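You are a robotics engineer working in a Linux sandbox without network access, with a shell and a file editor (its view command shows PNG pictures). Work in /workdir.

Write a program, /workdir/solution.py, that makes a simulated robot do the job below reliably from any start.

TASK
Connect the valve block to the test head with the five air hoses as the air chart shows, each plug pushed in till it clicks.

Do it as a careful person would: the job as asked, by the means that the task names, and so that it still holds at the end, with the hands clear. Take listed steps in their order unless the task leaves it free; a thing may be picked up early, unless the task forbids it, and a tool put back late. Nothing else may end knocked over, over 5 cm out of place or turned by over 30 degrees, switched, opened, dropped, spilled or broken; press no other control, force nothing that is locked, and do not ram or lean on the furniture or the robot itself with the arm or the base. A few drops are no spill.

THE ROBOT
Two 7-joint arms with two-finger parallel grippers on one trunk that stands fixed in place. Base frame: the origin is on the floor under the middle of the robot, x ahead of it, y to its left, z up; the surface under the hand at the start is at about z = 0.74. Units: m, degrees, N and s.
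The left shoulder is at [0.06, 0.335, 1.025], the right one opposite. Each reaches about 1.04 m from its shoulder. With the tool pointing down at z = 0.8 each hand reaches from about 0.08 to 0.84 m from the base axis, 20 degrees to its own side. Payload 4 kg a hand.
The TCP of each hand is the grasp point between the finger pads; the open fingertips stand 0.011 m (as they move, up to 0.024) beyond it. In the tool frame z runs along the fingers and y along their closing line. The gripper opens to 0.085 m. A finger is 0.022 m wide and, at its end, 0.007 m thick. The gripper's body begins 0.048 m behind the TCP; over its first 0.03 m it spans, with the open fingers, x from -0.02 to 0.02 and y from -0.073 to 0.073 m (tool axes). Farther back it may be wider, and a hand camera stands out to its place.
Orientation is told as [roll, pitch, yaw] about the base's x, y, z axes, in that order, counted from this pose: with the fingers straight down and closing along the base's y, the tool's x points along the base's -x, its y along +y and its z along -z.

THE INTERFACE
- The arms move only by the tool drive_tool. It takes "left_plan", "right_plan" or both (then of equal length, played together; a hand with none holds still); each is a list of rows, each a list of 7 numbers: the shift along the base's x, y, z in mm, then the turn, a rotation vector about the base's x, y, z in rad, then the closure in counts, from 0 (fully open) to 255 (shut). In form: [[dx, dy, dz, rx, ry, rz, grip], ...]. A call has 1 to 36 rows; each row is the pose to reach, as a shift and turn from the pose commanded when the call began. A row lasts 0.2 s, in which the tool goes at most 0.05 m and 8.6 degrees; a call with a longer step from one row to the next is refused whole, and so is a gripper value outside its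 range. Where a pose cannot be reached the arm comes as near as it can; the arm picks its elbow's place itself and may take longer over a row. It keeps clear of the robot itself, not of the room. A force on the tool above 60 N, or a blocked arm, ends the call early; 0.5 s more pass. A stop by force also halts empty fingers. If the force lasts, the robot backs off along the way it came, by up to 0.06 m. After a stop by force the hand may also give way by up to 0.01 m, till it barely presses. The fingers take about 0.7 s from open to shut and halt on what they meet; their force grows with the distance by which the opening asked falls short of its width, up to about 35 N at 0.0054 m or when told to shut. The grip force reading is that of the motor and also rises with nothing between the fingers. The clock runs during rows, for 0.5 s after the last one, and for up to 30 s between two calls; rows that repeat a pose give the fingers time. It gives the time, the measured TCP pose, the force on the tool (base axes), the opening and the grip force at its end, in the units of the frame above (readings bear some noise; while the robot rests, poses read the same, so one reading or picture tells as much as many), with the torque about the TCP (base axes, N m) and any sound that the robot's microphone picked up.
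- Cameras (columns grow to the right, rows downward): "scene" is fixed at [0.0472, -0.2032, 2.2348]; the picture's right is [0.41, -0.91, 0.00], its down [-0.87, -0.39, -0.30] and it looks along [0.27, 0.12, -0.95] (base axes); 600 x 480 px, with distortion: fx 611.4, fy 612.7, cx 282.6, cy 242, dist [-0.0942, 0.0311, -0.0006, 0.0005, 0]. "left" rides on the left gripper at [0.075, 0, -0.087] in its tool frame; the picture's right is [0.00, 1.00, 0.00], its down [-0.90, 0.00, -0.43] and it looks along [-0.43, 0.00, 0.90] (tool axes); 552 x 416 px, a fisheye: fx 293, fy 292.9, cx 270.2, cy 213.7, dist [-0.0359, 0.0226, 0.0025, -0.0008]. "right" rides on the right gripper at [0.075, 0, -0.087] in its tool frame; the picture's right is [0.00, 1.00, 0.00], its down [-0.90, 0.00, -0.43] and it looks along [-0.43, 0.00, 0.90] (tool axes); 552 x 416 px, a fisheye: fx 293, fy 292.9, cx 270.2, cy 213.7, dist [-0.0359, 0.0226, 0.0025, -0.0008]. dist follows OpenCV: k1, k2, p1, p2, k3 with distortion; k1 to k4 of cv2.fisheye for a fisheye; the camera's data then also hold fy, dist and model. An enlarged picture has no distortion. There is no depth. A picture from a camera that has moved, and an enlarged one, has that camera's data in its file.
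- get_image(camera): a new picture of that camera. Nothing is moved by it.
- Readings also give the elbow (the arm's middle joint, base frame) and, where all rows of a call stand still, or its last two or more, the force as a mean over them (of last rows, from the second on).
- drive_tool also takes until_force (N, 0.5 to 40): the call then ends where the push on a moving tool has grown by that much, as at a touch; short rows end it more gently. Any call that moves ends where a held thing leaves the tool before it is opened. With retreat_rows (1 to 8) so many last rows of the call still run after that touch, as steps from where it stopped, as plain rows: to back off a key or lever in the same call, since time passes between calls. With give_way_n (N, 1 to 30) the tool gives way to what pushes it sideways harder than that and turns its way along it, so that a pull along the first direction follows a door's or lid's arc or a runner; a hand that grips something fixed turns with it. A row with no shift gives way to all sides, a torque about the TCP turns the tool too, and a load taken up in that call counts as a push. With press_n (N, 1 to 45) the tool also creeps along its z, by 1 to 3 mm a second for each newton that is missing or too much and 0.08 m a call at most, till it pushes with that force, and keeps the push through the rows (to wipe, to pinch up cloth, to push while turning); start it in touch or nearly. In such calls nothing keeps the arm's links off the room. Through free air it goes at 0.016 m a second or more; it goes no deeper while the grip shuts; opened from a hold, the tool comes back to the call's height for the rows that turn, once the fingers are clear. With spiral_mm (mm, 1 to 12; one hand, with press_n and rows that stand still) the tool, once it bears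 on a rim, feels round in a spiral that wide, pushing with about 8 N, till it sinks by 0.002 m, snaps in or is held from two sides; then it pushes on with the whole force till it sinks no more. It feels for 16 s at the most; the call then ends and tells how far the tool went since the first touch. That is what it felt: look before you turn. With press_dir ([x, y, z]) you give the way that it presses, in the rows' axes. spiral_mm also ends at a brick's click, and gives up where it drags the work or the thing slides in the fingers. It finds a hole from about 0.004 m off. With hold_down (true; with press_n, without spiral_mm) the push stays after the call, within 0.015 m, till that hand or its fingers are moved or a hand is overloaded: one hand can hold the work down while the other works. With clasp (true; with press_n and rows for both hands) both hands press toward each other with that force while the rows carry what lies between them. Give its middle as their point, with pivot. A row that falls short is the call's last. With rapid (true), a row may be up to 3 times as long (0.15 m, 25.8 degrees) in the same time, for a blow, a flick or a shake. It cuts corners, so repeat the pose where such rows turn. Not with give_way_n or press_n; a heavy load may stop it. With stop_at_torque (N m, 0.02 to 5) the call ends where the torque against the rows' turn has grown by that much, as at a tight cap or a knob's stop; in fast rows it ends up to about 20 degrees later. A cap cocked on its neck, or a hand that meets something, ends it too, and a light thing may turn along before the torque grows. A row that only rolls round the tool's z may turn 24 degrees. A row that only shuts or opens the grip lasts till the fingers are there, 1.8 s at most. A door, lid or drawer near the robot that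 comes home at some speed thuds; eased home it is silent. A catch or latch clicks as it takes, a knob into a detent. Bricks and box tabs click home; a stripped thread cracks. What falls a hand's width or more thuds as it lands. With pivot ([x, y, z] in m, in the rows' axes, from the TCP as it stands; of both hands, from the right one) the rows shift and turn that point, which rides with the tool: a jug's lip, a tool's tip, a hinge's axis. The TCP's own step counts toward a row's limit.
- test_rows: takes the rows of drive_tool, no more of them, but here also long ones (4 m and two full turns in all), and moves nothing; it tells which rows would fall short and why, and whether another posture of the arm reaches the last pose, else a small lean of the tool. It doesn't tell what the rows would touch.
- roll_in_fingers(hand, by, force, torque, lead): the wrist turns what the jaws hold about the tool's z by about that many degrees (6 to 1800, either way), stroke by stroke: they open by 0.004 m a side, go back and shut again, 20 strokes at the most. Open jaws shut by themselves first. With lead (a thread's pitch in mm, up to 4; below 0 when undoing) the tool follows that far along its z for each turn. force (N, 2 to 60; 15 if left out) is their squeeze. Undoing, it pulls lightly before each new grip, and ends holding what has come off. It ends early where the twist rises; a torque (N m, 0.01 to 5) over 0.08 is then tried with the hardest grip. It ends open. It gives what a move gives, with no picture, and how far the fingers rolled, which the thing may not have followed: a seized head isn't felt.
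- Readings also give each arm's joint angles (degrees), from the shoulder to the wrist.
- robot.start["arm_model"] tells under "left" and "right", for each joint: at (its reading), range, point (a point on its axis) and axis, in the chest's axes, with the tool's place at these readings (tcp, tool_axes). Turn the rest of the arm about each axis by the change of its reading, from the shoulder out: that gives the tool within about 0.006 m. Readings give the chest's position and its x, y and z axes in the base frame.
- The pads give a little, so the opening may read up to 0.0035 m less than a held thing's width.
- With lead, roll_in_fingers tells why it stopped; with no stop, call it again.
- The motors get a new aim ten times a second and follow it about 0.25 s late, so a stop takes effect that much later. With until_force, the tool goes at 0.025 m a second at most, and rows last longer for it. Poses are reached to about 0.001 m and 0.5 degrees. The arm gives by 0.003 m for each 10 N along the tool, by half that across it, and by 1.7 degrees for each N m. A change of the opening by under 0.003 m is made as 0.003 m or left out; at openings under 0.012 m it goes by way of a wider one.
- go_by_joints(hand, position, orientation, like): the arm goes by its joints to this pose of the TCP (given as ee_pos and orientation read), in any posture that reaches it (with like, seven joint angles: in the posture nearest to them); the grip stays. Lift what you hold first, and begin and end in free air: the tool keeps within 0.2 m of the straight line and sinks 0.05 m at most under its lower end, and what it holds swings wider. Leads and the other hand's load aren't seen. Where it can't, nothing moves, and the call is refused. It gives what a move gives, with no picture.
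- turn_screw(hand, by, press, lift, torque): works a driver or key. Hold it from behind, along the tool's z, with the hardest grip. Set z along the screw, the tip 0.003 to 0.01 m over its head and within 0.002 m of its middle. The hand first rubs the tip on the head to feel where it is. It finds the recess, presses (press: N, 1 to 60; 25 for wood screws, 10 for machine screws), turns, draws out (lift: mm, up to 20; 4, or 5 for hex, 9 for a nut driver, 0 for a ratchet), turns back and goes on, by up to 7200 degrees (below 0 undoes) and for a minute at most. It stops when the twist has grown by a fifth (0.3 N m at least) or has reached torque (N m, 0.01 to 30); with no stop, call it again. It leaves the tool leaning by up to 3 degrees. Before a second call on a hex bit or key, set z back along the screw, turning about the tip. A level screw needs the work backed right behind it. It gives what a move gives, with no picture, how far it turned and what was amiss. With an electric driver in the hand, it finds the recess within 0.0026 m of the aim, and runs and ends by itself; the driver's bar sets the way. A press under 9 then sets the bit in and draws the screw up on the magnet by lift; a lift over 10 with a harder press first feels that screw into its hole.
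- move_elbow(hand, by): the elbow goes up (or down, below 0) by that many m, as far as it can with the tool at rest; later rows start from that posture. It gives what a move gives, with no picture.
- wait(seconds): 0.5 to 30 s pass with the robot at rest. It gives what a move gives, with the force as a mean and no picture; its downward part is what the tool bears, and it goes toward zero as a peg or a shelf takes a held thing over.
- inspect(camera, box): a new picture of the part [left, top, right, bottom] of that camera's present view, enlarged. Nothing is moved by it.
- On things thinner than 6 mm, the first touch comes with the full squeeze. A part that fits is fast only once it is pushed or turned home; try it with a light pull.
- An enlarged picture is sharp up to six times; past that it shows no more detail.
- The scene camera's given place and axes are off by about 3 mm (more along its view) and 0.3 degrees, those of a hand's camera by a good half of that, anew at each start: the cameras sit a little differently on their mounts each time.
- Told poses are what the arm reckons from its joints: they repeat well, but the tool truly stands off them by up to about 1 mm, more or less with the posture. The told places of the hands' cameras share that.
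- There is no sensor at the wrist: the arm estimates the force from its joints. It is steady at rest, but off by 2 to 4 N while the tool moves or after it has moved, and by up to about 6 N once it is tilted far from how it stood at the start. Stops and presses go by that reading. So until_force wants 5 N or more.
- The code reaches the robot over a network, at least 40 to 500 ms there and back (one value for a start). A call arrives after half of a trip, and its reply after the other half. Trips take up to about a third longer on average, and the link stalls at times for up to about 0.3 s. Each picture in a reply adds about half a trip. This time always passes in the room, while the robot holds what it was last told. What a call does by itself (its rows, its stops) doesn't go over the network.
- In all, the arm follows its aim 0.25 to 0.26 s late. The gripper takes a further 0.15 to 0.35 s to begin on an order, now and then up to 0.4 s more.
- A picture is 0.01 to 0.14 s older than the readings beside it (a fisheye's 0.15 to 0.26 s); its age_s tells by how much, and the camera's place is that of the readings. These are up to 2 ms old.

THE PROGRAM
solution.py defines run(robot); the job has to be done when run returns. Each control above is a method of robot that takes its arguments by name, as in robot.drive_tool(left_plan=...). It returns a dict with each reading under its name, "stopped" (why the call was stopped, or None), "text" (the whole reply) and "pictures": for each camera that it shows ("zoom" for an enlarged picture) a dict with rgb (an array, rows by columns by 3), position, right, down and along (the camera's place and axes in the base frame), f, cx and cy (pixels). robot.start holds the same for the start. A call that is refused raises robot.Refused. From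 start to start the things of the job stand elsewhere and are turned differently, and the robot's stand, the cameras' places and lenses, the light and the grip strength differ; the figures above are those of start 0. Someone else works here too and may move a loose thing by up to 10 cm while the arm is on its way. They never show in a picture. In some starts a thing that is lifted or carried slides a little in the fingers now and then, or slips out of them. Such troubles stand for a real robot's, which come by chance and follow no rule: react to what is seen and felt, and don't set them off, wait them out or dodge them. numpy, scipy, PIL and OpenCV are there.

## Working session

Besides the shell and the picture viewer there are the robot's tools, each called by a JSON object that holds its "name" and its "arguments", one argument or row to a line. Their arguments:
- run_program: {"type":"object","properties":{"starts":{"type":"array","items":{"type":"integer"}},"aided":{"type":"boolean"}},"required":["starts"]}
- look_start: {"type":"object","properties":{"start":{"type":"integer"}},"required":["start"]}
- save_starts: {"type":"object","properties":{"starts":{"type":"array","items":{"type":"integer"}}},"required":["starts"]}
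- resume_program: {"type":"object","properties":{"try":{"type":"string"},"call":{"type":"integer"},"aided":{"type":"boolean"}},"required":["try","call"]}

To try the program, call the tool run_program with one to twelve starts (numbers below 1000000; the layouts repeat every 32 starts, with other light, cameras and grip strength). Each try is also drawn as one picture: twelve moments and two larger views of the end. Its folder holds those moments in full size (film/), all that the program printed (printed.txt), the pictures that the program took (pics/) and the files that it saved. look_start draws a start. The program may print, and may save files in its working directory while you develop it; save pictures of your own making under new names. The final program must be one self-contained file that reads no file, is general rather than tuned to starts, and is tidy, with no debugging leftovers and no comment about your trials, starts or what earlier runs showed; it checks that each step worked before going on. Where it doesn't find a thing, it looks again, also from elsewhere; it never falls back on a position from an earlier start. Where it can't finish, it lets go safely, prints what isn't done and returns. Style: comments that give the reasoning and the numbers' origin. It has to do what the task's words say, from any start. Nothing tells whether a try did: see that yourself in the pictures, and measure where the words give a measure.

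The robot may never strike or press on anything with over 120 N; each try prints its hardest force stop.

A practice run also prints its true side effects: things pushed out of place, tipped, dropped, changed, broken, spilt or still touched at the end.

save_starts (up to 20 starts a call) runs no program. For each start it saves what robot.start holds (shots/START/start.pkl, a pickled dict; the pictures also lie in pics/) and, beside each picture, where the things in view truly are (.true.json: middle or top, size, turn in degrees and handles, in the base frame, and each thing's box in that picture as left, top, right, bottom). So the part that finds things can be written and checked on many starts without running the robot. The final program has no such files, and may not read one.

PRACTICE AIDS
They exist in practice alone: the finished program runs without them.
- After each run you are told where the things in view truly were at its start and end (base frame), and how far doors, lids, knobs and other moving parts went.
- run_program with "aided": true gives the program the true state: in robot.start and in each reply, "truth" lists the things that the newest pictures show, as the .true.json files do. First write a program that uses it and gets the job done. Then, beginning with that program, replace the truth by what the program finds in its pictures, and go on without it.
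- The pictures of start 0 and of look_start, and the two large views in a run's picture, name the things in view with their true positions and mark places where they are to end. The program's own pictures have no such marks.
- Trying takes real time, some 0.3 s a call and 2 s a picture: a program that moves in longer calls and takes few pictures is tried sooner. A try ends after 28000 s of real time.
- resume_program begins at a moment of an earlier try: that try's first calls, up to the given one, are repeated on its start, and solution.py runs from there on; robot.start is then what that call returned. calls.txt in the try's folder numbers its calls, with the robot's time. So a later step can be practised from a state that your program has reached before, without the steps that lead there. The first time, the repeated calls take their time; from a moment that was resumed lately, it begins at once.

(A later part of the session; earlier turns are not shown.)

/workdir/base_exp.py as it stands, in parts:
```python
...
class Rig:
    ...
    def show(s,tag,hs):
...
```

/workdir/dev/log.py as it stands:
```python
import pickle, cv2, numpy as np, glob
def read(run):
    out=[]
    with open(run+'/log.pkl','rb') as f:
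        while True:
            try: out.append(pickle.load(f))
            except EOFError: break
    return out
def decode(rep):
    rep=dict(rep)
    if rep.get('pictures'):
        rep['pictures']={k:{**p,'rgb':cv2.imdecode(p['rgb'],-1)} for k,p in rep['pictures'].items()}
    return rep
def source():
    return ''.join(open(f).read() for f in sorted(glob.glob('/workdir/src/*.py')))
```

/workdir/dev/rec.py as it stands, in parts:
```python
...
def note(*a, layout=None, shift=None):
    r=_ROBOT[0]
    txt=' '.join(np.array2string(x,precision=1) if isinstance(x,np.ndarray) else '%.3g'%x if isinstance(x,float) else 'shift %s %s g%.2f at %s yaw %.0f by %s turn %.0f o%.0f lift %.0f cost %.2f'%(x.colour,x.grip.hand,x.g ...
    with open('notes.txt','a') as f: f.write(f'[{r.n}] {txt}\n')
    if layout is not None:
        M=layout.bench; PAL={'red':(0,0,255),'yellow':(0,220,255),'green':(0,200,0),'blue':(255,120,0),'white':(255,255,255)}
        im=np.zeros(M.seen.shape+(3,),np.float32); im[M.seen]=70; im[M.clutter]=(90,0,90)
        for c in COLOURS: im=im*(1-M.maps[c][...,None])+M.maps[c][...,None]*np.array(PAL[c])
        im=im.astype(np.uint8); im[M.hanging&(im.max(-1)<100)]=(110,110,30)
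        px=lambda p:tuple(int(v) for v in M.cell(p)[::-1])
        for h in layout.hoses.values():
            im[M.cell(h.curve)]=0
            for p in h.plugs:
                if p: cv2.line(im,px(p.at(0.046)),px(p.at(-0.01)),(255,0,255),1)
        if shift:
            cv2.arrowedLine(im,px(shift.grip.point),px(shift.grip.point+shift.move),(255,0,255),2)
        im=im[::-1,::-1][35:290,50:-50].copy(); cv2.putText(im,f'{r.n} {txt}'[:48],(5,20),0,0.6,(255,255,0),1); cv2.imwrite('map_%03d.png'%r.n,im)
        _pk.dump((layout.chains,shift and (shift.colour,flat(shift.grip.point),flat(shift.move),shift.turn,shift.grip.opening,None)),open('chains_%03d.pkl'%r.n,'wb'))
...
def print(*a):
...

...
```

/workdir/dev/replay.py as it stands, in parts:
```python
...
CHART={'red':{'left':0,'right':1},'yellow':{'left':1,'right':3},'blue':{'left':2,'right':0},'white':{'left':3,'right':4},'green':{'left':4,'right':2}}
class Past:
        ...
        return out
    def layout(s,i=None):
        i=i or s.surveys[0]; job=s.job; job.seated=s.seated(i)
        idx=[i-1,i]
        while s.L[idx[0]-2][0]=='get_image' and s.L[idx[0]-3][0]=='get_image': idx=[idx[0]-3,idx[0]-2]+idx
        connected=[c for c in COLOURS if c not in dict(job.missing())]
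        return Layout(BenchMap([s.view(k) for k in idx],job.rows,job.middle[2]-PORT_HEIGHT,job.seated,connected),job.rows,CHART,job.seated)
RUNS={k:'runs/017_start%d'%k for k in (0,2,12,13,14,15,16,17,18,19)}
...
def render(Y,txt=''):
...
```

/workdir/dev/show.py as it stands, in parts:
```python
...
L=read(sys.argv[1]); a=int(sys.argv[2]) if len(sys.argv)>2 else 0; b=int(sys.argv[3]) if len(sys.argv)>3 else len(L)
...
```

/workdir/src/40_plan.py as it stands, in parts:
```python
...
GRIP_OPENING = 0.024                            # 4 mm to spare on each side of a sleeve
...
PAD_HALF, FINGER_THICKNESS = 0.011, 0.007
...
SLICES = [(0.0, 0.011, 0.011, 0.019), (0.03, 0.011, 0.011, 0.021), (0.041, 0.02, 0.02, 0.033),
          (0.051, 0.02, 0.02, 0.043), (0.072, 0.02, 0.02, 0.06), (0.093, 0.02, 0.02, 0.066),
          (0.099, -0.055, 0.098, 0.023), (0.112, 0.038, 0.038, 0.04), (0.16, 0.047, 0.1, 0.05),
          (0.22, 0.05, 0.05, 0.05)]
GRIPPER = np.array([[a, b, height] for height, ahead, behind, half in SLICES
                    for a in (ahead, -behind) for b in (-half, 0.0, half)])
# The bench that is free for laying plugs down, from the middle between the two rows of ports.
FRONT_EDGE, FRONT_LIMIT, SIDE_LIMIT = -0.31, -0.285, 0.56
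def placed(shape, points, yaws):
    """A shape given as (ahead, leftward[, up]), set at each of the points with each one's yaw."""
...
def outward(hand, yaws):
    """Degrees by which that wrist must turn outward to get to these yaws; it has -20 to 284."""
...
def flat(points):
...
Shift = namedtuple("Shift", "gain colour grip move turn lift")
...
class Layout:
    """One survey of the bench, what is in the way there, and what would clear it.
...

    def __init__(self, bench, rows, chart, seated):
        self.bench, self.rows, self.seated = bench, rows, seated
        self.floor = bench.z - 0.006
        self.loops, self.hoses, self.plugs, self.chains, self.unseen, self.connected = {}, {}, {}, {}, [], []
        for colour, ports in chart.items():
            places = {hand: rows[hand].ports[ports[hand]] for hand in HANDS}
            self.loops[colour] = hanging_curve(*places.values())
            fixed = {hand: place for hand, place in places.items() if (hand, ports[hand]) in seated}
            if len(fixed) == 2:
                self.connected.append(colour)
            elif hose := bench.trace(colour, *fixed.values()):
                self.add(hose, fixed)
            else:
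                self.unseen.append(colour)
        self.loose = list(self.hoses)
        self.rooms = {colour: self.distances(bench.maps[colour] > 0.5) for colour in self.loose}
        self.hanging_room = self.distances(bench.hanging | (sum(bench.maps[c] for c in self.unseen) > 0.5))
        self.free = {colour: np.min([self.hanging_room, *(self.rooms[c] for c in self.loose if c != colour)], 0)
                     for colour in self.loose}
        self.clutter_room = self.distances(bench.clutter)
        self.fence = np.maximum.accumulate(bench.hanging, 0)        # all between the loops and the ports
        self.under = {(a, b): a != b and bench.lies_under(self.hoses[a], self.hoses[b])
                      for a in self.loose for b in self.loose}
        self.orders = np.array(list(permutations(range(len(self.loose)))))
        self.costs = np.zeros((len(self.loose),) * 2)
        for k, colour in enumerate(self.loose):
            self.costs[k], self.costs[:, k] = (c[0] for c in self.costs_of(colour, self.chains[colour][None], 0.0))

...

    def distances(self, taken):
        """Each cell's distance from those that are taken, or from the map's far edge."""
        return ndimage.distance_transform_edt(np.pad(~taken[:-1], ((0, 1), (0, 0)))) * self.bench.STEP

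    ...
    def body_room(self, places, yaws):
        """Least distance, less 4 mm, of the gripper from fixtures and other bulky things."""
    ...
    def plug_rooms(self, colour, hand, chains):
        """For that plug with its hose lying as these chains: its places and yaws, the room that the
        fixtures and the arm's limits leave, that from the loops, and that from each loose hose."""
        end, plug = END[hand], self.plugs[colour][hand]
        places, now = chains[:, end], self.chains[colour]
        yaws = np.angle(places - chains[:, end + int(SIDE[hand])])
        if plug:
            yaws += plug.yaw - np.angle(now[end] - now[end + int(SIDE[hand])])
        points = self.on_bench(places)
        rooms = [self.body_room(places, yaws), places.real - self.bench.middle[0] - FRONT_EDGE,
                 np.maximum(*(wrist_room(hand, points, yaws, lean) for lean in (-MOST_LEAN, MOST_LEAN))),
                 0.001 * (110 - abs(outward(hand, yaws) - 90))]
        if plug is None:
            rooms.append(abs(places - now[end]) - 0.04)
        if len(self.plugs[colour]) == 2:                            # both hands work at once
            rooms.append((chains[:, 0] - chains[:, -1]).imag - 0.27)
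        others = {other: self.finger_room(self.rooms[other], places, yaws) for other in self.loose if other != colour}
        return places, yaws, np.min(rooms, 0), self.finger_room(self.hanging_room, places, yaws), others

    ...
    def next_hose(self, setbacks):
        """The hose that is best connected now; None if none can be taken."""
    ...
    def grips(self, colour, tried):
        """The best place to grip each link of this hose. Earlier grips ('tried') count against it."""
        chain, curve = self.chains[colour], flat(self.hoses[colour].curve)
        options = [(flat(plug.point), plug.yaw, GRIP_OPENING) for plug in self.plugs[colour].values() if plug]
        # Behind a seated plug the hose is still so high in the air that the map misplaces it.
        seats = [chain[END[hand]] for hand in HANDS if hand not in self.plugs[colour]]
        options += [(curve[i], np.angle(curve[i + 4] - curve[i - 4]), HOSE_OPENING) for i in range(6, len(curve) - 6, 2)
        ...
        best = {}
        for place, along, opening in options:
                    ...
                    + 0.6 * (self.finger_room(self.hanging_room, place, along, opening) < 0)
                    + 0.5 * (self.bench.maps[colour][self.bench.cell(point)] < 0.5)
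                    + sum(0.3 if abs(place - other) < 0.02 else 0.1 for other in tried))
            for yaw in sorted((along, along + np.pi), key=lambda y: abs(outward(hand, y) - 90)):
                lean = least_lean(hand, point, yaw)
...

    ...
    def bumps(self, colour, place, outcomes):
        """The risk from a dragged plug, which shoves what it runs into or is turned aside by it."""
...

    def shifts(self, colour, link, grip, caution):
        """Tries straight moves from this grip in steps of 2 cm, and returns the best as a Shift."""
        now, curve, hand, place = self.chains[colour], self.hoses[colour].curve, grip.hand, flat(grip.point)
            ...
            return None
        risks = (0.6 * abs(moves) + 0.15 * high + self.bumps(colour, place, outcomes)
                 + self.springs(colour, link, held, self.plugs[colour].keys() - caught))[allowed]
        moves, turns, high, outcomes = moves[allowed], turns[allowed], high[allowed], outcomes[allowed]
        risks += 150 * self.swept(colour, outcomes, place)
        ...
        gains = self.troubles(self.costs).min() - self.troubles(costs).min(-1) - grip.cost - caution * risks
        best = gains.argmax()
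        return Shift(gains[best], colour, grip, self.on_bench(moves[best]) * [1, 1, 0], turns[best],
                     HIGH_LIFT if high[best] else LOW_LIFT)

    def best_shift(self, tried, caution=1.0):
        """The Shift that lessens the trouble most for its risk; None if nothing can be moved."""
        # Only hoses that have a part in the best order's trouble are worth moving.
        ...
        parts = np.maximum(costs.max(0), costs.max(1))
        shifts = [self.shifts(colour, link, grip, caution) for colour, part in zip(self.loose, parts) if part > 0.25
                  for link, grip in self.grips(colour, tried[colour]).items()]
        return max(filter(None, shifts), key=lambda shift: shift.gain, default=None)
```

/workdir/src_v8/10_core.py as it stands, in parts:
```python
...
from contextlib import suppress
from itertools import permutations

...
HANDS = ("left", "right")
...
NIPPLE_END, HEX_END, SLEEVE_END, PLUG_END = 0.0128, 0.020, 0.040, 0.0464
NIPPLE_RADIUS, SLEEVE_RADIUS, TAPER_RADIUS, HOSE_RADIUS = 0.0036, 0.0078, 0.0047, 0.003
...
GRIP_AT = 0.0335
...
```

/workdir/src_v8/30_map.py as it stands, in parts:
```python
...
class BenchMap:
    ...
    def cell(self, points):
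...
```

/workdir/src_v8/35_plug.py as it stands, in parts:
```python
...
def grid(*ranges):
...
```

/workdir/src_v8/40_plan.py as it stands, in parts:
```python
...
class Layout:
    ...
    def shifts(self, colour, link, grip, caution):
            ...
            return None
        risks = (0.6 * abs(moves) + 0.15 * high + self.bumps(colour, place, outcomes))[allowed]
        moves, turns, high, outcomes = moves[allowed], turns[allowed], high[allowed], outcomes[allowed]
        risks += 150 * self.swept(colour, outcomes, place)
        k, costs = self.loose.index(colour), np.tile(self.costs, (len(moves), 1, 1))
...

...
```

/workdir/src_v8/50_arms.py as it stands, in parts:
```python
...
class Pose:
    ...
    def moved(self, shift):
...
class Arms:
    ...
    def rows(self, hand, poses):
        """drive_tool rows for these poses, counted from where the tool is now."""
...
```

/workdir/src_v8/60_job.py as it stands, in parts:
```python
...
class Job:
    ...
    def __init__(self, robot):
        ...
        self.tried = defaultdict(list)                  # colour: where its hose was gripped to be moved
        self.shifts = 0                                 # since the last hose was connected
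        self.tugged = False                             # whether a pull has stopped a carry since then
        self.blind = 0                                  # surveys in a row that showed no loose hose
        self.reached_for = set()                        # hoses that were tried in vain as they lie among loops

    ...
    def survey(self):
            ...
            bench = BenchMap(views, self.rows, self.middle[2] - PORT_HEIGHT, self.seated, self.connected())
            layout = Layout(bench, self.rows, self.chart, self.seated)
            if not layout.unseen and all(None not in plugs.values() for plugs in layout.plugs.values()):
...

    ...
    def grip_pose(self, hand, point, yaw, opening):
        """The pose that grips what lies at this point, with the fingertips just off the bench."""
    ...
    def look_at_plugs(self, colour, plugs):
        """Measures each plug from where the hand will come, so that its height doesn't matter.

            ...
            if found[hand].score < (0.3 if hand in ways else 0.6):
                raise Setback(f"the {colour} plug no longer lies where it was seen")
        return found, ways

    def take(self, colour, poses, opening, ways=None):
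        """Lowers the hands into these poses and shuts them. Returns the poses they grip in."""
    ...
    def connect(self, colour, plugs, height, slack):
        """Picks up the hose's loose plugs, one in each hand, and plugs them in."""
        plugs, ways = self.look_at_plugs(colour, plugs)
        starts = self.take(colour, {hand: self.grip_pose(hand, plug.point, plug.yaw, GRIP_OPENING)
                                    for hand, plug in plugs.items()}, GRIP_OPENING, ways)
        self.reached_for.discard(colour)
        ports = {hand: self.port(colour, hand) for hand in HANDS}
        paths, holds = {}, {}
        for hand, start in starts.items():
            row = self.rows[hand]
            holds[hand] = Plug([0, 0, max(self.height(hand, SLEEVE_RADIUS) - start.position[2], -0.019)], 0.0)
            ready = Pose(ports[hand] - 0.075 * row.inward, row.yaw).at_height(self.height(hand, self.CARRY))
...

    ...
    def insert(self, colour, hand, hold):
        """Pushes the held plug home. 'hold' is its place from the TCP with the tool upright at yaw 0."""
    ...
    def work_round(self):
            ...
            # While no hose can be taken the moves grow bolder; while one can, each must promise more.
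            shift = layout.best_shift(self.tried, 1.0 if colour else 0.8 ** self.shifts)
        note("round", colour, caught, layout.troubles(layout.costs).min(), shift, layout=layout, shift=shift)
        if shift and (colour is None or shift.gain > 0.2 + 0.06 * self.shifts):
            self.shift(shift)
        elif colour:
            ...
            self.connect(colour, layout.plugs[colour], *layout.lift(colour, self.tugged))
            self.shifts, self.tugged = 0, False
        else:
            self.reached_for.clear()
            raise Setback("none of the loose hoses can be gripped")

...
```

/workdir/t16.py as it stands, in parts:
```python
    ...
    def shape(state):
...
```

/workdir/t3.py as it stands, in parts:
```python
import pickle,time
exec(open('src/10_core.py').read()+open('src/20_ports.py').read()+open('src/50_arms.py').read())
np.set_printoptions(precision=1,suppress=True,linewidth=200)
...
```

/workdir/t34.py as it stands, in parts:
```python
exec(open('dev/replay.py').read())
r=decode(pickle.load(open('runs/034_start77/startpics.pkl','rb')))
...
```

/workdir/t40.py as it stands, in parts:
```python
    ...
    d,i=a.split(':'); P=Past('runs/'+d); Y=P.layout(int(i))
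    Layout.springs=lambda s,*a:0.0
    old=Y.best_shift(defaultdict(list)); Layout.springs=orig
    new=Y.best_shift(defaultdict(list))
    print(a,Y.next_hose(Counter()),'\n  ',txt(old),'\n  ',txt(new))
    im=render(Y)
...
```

```bash
cd /workdir && grep -n "def grid" -A5 src/20_ports.py && python - <<'EOF'
import re
p='src/40_plan.py'; s=open(p).read()
s=s.replace('''GRIPPER = np.array([[a, b, height] for height, ahead, behind, half in SLICES
                    for a in (ahead, -behind) for b in (-half, 0.0, half)])
''','''# Points on its outline, so close together that no fixture's corner gets in between them.
GRIPPER = np.vstack([grid([ahead, -behind], np.linspace(-half, half, 2 + int(half / 0.006)), [height])
                     for height, ahead, behind, half in SLICES])
# Points on a plug's nipple and hex, from where it is gripped.
STEEL = np.vstack([grid(GRIP_AT - np.arange(0.0, NIPPLE_END, 0.001), 0.001 * np.arange(-3, 4)),
                   grid(GRIP_AT - np.arange(NIPPLE_END, HEX_END, 0.001), 0.001 * np.arange(-6, 7))])
''')
s=s.replace('''    def __init__(self, bench, rows, chart, seated):
        self.bench, self.rows, self.seated = bench, rows, seated
''','''    def __init__(self, bench, rows, chart, seated, missed):
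        self.bench, self.rows, self.seated = bench, rows, seated
        # Where a grip on a plug has failed twice, something is in the way that the map doesn't show.
        self.shunned = [a for a, b in combinations(missed, 2) if abs(a - b) < 0.015]
''')
s=s.replace('''self.rooms = {colour: self.distances(bench.maps[colour] > 0.5) for colour in self.loose}''','''self.rooms = {colour: self.distances(self.covered(colour)) for colour in self.loose}''')
s=s.replace('''    def distances(self, taken):''','''    def covered(self, colour):
        """The cells that this hose takes, with its plugs' steel ends, which have no colour."""
        taken = self.bench.maps[colour] > 0.5
        for plug in filter(None, self.plugs[colour].values()):
            taken[self.bench.cell(placed(STEEL, plug.point, plug.yaw))] = True
        return taken

    def distances(self, taken):''')
s=s.replace('''                 0.001 * (110 - abs(outward(hand, yaws) - 90))]
''','''                 0.001 * (110 - abs(outward(hand, yaws) - 90)), *(abs(places - spot) - 0.02 for spot in self.shunned)]
''')
s=s.replace('''                    + 0.5 * (self.bench.maps[colour][self.bench.cell(point)] < 0.5)
''','''                    + 0.5 * (self.bench.maps[colour][self.bench.cell(point)] < 0.5)
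                    + 0.6 * any(abs(place - spot) < 0.02 for spot in self.shunned)
''')
s=s.replace('''    def shifts(self, colour, link, grip, caution):
        """Tries straight moves from this grip in steps of 2 cm, and returns the best as a Shift."""''','''    def shifts(self, colour, link, grip, caution, least):
        """Tries straight moves from this grip in steps of 2 cm; the best that gains over 'least', or None."""''')
s=s.replace('''        risks = (0.6 * abs(moves) + 0.15 * high + self.bumps(colour, place, outcomes)
                 + self.springs(colour, link, held, self.plugs[colour].keys() - caught))[allowed]
''','''        risks = (0.6 * abs(moves) + 0.15 * high + self.bumps(colour, place, outcomes))[allowed]
        springs = self.springs(colour, link, held, self.plugs[colour].keys() - caught)[allowed]
''')
s=s.replace('''        best = gains.argmax()
        return Shift(''','''        if gains.max() <= least:
            return None
        # A hose seldom springs, so that only decides among the moves that are worth making.
        gains = np.where(gains > least, gains - springs, -np.inf)
        best = gains.argmax()
        return Shift(''')
s=s.replace('''    def best_shift(self, tried, caution=1.0):
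        """The Shift that lessens the trouble most for its risk; None if nothing can be moved."""''','''    def best_shift(self, tried, caution, least):
        """The Shift that lessens the trouble most for its risk; None if none gains over 'least'."""''')
s=s.replace('''        shifts = [self.shifts(colour, link, grip, caution) for colour, part in zip(self.loose, parts) if part > 0.25
                  for link, grip in self.grips(colour, tried[colour]).items()]''','''        shifts = [self.shifts(colour, link, grip, caution, least) for colour, part in zip(self.loose, parts)
                  if part > 0.25 for link, grip in self.grips(colour, tried[colour]).items()]''')
open(p,'w').write(s)
p='src/10_core.py'; s=open(p).read()
s=s.replace('from itertools import permutations','from itertools import combinations, permutations')
open(p,'w').write(s)
p='src/60_job.py'; s=open(p).read()
s=s.replace('''        self.shifts = 0                                 # since the last hose was connected
        self.tugged = False                             # whether a pull has stopped a carry since then
''','''        self.shifts = 0                                 # since the last hose was connected
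        self.tugged = False                             # whether a pull has stopped a carry since then
        self.missed = []                                # where grips on plugs have failed since then
''')
s=s.replace("Layout(bench, self.rows, self.chart, self.seated)","Layout(bench, self.rows, self.chart, self.seated, self.missed)")
s=s.replace('''f"the {colour} plug no longer lies where it was seen"''','''f"the {colour} hose's {hand} plug no longer lies where it was seen"''')
s=s.replace('''        plugs, ways = self.look_at_plugs(colour, plugs)
        starts = self.take(colour, {hand: self.grip_pose(hand, plug.point, plug.yaw, GRIP_OPENING)
                                    for hand, plug in plugs.items()}, GRIP_OPENING, ways)
''','''        try:
            plugs, ways = self.look_at_plugs(colour, plugs)
            starts = self.take(colour, {hand: self.grip_pose(hand, plug.point, plug.yaw, GRIP_OPENING)
                                        for hand, plug in plugs.items()}, GRIP_OPENING, ways)
        except Setback as trouble:
            named = [hand for hand in plugs if hand in str(trouble)]
            self.missed += [flat(plugs[hand].point) for hand in named or plugs]
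            raise
''')
s=s.replace('''            shift = layout.best_shift(self.tried, 1.0 if colour else 0.8 ** self.shifts)
''','''            caution, least = (1.0, 0.2 + 0.06 * self.shifts) if colour else (0.8 ** self.shifts, -np.inf)
            shift = layout.best_shift(self.tried, caution, least)
''')
s=s.replace('''        if shift and (colour is None or shift.gain > 0.2 + 0.06 * self.shifts):
''','''        if shift:
''')
s=s.replace('''            self.shifts, self.tugged = 0, False
''','''            self.shifts, self.tugged, self.missed = 0, False, []
''')
s=s.replace('''            self.reached_for.clear()
            raise''','''            self.reached_for, self.missed = set(), []
            raise''')
open(p,'w').write(s)
s=open('dev/replay.py').read()
s=s.replace("job.rows,CHART,job.seated)","job.rows,CHART,job.seated,missed)").replace("def layout(s,i=None):","def layout(s,i=None,missed=()):")
open('dev/replay.py','w').write(s)
s=open('t40.py').read()
s=s.replace("Layout.springs=lambda s,*a:0.0","Layout.springs=lambda s,c,l,held,h:np.zeros(held.shape[:2]); nx=Y.next_hose(Counter()); arg=(1.0,0.2) if nx else (1.0,-np.inf); import time; t0=time.time()").replace("best_shift(defaultdict(list))","best_shift(defaultdict(list),*arg)").replace("print(a,Y.next_hose(Counter())","print(a,nx,'%.1fs'%((time.time()-t0)/2)")
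open('t40.py','w').write(s)
EOF
./build.sh; grep -n "Layout(" dev/*.py; python t40.py 049_start29:17 041_start107:28 031_start43:30 045_start135:17 032_start49:46 042_start113:43 052_start160:83 052_start160:285
```

```text
dev/replay.py:46:        return Layout(BenchMap([s.view(k) for k in idx],job.rows,job.middle[2]-PORT_HEIGHT,job.seated,connected),job.rows,CHART,job.seated)
049_start29:17 blue 
   green right g1.78 at [ 0.49  -0.141] yaw -62 by [-0.037 -0.071] turn -16 o17 
   green left g1.60 at [0.44  0.087] yaw 83 by [-0.02   0.139] turn 0 o17
041_start107:28 yellow 
   blue left g0.68 at [ 0.447 -0.027] yaw 42 by [-0.005  0.04 ] turn -8 o17 
   blue right g0.15 at [ 0.33  -0.237] yaw -102 by [ 0.068 -0.073] turn 0 o17
031_start43:30 yellow 
   blue left g0.69 at [ 0.451 -0.025] yaw 47 by [0.005 0.019] turn 4 o17 
   blue right g0.30 at [ 0.334 -0.252] yaw -103 by [ 0.066 -0.075] turn 0 o17
045_start135:17 blue 
   white right g1.12 at [ 0.552 -0.113] yaw -67 by [-0.021 -0.034] turn -8 o17 
   white left g1.09 at [0.477 0.295] yaw 94 by [ 0.033 -0.094] turn 20 o17
032_start49:46 red 
   blue left g0.44 at [ 0.455 -0.123] yaw 31 by [-0.171 -0.103] turn 40 o17 
   blue right g0.01 at [ 0.337 -0.329] yaw -95 by [-0.014 -0.159] turn -32 o17
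042_start113:43 red 
   blue left g0.36 at [ 0.415 -0.17 ] yaw 42 by [-0.136  0.032] turn 28 o17 
   blue right g-0.00 at [ 0.343 -0.332] yaw -95 by [-0.015 -0.179] turn -36 o17
052_start160:83 white 
   None 
   None
052_start160:285 white 
   None 
   None
```

View /workdir/view/m.png

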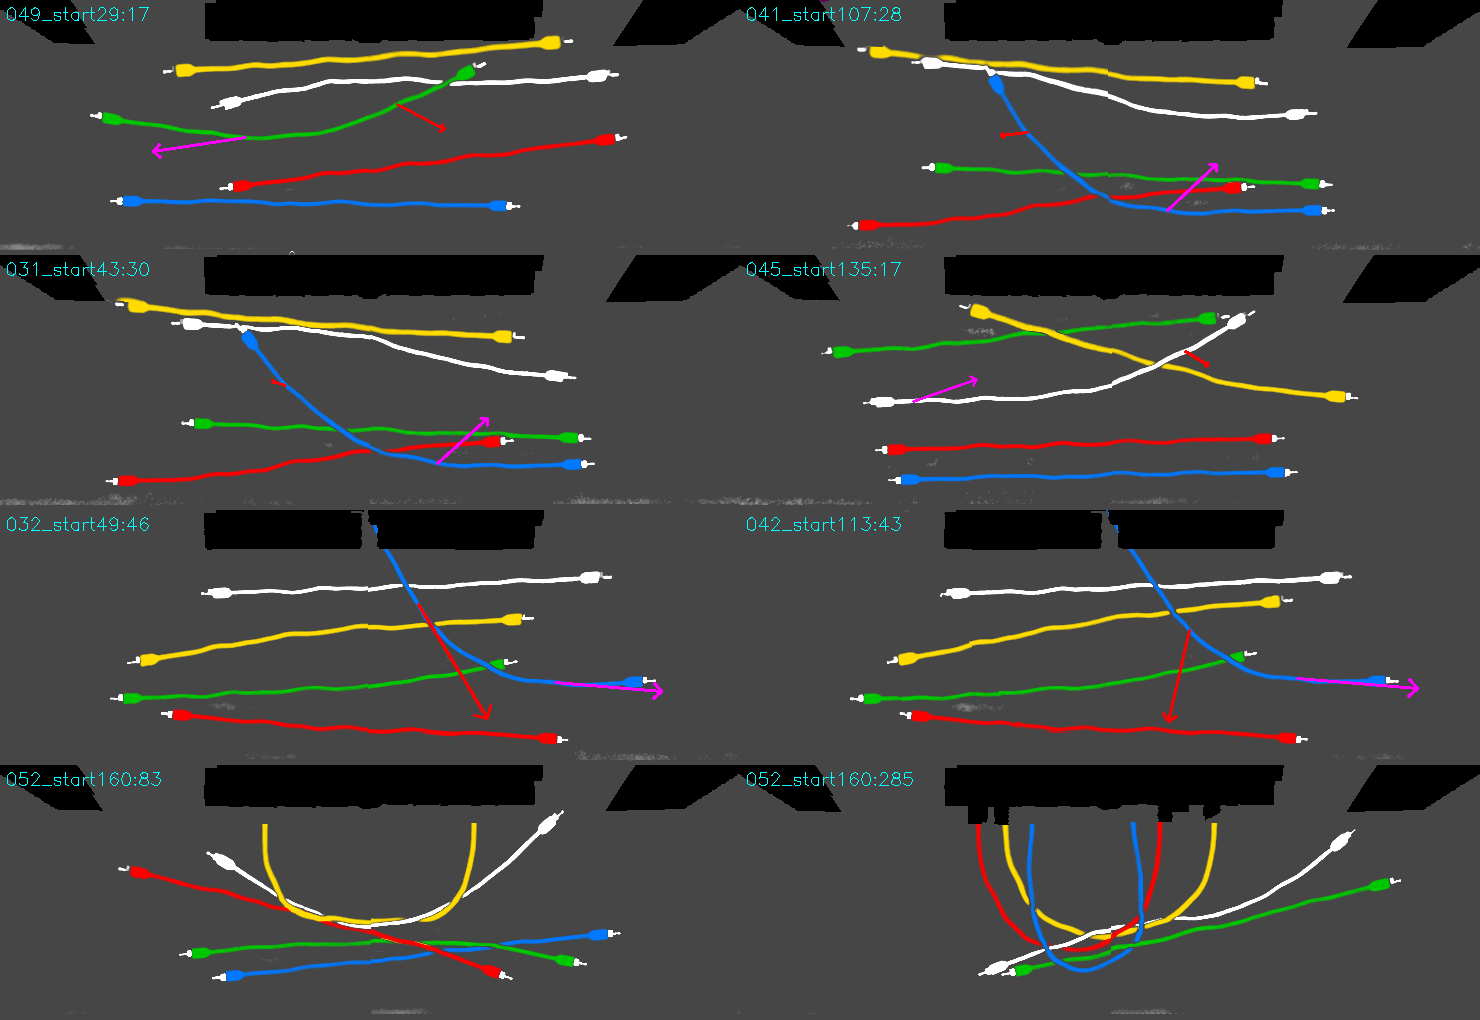

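```bash
cd /workdir && grep -n "grid" src/*.py | head -5; cat > t42.py <<'EOF'
import sys; sys.path.insert(0,'dev')
from replay import *
P=Past('runs/052_start160')
for i in (83,96,109,285,298):
    Y=P.layout(i)
    for h in HANDS:
        pl,yaw,own,loops,others=Y.plug_rooms('white',h,Y.chains['white'][None])
        print(i,h,pl,np.degrees(yaw),'own',own,'body',Y.body_room(pl,yaw),'loops',loops,others)
    for t in P.L[i][2].get('truth',[]):
        if t['name'].endswith('plug') and t['name'].split()[0] in('white','green'): print('   ',t['name'],t['centre'])
print({h:(r.middle,r.yaw) for h,r in P.job.rows.items()})
EOF
python t42.py
```

```text
src/10_core.py:132:        z, y = np.meshgrid(zs, side * ys, indexing="ij")
src/20_ports.py:28:    x, y = np.meshgrid(np.arange(0.35, 0.9, step), np.arange(-0.6, 0.6, step), indexing="ij")
src/25_chart.py:51:    up, left = np.meshgrid(np.arange(0.032, 0.011, -0.0003), np.arange(0.0178, -0.0178, -0.0003), indexing="ij")
src/25_chart.py:81:            grid = np.stack(np.meshgrid(xs, 40 * line + np.arange(-half, half, 0.5)), -1)
src/25_chart.py:82:            pixels = cv2.perspectiveTransform(grid, warp).astype(np.float32)
83 left [0.451+0.167j] [60.] own [0.003] body [0.003] loops [0.029] {'red': array([0.017]), 'blue': array([0.139]), 'green': array([0.105])}
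83 right [0.506-0.316j] [315.] own [0.003] body [0.003] loops [0.082] {'red': array([0.12]), 'blue': array([0.12]), 'green': array([0.12])}
    green hose plug [0.315, 0.214, 0.748]
    green hose plug [0.302, -0.353, 0.748]
    white hose plug [0.455, 0.175, 0.749]
    white hose plug [0.509, -0.322, 0.749]
96 left [0.451+0.165j] [60.] own [0.002] body [0.002] loops [0.027] {'red': array([0.018]), 'blue': array([0.14]), 'green': array([0.105])}
96 right [0.506-0.315j] [315.] own [0.001] body [0.001] loops [0.08] {'red': array([0.12]), 'blue': array([0.12]), 'green': array([0.12])}
    green hose plug [0.315, 0.214, 0.748]
    green hose plug [0.302, -0.353, 0.748]
    white hose plug [0.456, 0.174, 0.748]
    white hose plug [0.51, -0.323, 0.748]
109 left [0.449+0.164j] [60.] own [0.004] body [0.004] loops [0.026] {'red': array([0.017]), 'blue': array([0.139]), 'green': array([0.103])}
109 right [0.505-0.315j] [307.5] own [0.] body [0.] loops [0.079] {'red': array([0.12]), 'blue': array([0.12]), 'green': array([0.12])}
    green hose plug [0.315, 0.214, 0.748]
    green hose plug [0.302, -0.353, 0.748]
    white hose plug [0.456, 0.174, 0.748]
    white hose plug [0.51, -0.323, 0.748]
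285 left [0.293+0.117j] [112.5] own [0.073] body [0.123] loops [0.035] {'green': array([0.008])}
285 right [0.479-0.393j] [307.5] own [0.063] body [0.063] loops [0.146] {'green': array([0.049])}
    green hose plug [0.288, 0.092, 0.748]
    green hose plug [0.418, -0.463, 0.748]
    white hose plug [0.291, 0.127, 0.748]
    white hose plug [0.484, -0.399, 0.748]
298 left [0.295+0.117j] [112.5] own [0.074] body [0.121] loops [0.033] {'green': array([0.008])}
298 right [0.481-0.393j] [307.5] own [0.062] body [0.062] loops [0.144] {'green': array([0.05])}
    green hose plug [0.288, 0.092, 0.748]
    green hose plug [0.419, -0.462, 0.748]
    white hose plug [0.291, 0.128, 0.748]
    white hose plug [0.485, -0.399, 0.748]
{'left': (array([0.529, 0.08 , 0.792]), -0.0007304458649343399), 'right': (array([ 0.531, -0.179,  0.793]), -0.003385149863871399)}
```

```bash
cd /workdir && grep -n "def grid" -A4 src/*.py; cat > t43.py <<'EOF'
import sys; sys.path.insert(0,'dev')
from replay import *
P=Past('runs/052_start160')
Y=P.layout(285)
for c in ('white','green'):
    print(c,{h:(p.point,np.degrees(p.yaw)) for h,p in Y.plugs[c].items()})
im=render(Y); im[Y.covered('green')]=(0,255,0)
p=Y.plugs['white']['left']
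across = np.linspace(SLEEVE_RADIUS + 0.002, GRIP_OPENING / 2 + FINGER_THICKNESS, 4)
shape = grid(np.linspace(-PAD_HALF, PAD_HALF, 5), np.r_[-across, across])
im[Y.bench.cell(placed(shape,p.point,p.yaw))]=(0,0,255)
c=Y.bench.cell(p.point); im=im[c[0]-40:c[0]+40,c[1]-50:c[1]+50][::-1,::-1]
cv2.imwrite('view/a.png',cv2.resize(im,None,fx=6,fy=6,interpolation=0))
for t in P.L[0][2]['truth']:
    if not ('hose' in t['name']): print(t)
EOF
python t43.py; cat t41.py; python dev/show.py runs/052_start160 83 92 | cut -c1-260; python dev/show.py runs/052_start160 285 294 | cut -c1-260
```

```text
src/35_plug.py:89:def grid(*ranges):
src/35_plug.py-90-    return np.stack(np.meshgrid(*ranges, indexing="ij"), -1).reshape(-1, len(ranges))
src/35_plug.py-91-
src/35_plug.py-92-
src/35_plug.py-93-def fit_lying_plug(views, colour, guess):
white {'left': (array([0.293, 0.117, 0.748]), np.float64(112.5)), 'right': (array([ 0.479, -0.393,  0.748]), np.float64(307.5))}
green {'left': (array([0.29 , 0.077, 0.748]), np.float64(105.00000000000001)), 'right': (array([ 0.416, -0.453,  0.748]), np.float64(285.0))}
import sys; sys.path.insert(0,'dev')
from replay import *
P=Past('runs/'+sys.argv[1]); ims=[]
for i in map(int,sys.argv[2:]):
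    v=P.view(i); ims.append(cv2.resize(v.rgb[...,::-1].astype(np.uint8),(480,480)))
cv2.imwrite('view/m.png',np.hstack(ims))
83 get_image {'camera': 'right'} 
84 drive_tool {'left_plan': 11, 'right_plan': 11}  181.0     {"left joints allow a turn about the tool's z of": [130.0, -340.0], "right joints allow a turn about the tool's z of": [360.0, -80.0]}
      l [0.4883, 0.2315, 0.8897] [-0.3, 0.4, 60.0] F [0.9, 1.2, 2.8] w 0.0853 
      r [0.5597, -0.3694, 0.8912] [-0.2, 0.0, -44.9] F [-1.0, -2.3, 0.3] w 0.0853 
85 inspect {'camera': 'left', 'box': [212, 31, 332, 151]} 
86 inspect {'camera': 'right', 'box': [210, 31, 330, 151]} 
87 drive_tool {'left_plan': 10, 'right_plan': 10}  184.6     {"left joints allow a turn about the tool's z of": [140.0, -330.0], "right joints allow a turn about the tool's z of": [360.0, -100.0]}
      l [0.4494, 0.1658, 0.79] [0.2, -0.1, 61.0] F [0.5, 0.6, 0.5] w 0.0245 
      r [0.5036, -0.3146, 0.7911] [0.2, 0.0, -49.2] F [-1.4, -1.2, 0.3] w 0.024 
88 drive_tool {'left_plan': 7, 'until_force': 10}  186.7     {"left joints allow a turn about the tool's z of": [140.0, -330.0]}
      l [0.4498, 0.1661, 0.7651] [0.1, -0.1, 61.1] F [-0.2, 0.9, 1.5] w 0.0245 
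89 drive_tool {'right_plan': 7, 'until_force': 10}  188.7 STOP stopped in row 7 (right hand): the force on the tool changed by as much as was asked; the commanded pose now lies on the row's line, as far along as the tool got   {"right joints allow a turn about
      r [0.5039, -0.3152, 0.7735] [0.7, -0.2, -49.2] F [1.1, -1.2, -2.2] w 0.024 
90 drive_tool {'right_plan': 2}  189.8     {"right joints allow a turn about the tool's z of": [360.0, -100.0]}
      r [0.5038, -0.315, 0.7745] [0.6, -0.2, -49.2] F [1.4, -1.3, -2.6] w 0.024 
91 drive_tool {'left_plan': 2, 'right_plan': 2}  191.3     {"left joints allow a turn about the tool's z of": [140.0, -330.0], "right joints allow a turn about the tool's z of": [360.0, -100.0]}
      l [0.4498, 0.1661, 0.7651] [0.1, -0.1, 61.1] F [-0.1, 1.1, 1.2] w 0.0165 
      r [0.5038, -0.3151, 0.7747] [0.6, -0.2, -49.2] F [1.4, -1.4, -2.1] w 0.0127 
285 get_image {'camera': 'right'} 
286 drive_tool {'left_plan': 18, 'right_plan': 18}  642.9     {"left joints allow a turn about the tool's z of": [240.0, -210.0], "right joints allow a turn about the tool's z of": [360.0, -80.0]}
      l [0.2646, 0.186, 0.8895] [0.2, 0.0, 112.6] F [0.7, 1.3, 1.5] w 0.0848 
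      r [0.5245, -0.4528, 0.8905] [-0.1, 0.4, -52.5] F [-0.3, -1.1, -1.7] w 0.0853 
287 inspect {'camera': 'left', 'box': [210, 30, 330, 150]} 
288 inspect {'camera': 'right', 'box': [211, 32, 331, 152]} 
289 drive_tool {'left_plan': 10, 'right_plan': 10}  646.4     {"left joints allow a turn about the tool's z of": [220.0, -270.0], "right joints allow a turn about the tool's z of": [360.0, -100.0]}
      l [0.2933, 0.1181, 0.7898] [0.1, 0.1, 111.3] F [1.8, 1.4, 0.3] w 0.0235 
      r [0.4792, -0.3906, 0.7906] [0.1, -0.1, -50.4] F [0.9, -0.3, -1.3] w 0.0245 
290 drive_tool {'left_plan': 6, 'until_force': 10}  648.1 STOP stopped in row 5 (left hand): the force on the tool changed by as much as was asked; the commanded pose now lies on the row's line, as far along as the tool got   {"left joints allow a turn about t
      l [0.2947, 0.1177, 0.7755] [-0.2, -0.3, 110.8] F [0.6, 0.9, 2.1] w 0.024 
291 drive_tool {'left_plan': 2}  649.2     {"left joints allow a turn about the tool's z of": [220.0, -270.0]}
      l [0.2948, 0.1174, 0.7765] [-0.2, -0.3, 110.8] F [1.0, 0.8, 0.5] w 0.0235 
292 drive_tool {'right_plan': 7, 'until_force': 10}  651.3     {"right joints allow a turn about the tool's z of": [360.0, -100.0]}
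      r [0.4788, -0.3908, 0.7659] [0.1, -0.2, -50.3] F [-0.4, -0.5, 0.1] w 0.0245 
293 drive_tool {'left_plan': 2, 'right_plan': 2}  652.8     {"left joints allow a turn about the tool's z of": [220.0, -270.0], "right joints allow a turn about the tool's z of": [360.0, -100.0]}
      l [0.2949, 0.1173, 0.7767] [-0.2, -0.3, 110.8] F [1.3, 0.7, 1.3] w 0.0112 
      r [0.4788, -0.3909, 0.766] [0.1, -0.2, -50.4] F [-0.3, -0.4, 0.1] w 0.016 Traceback (most recent call last):
  File "/workdir/t43.py", line 7, in <module>
    im=render(Y); im[Y.covered('green')]=(0,255,0)
                     ^^^^^^^^^
AttributeError: 'Layout' object has no attribute 'covered'
```

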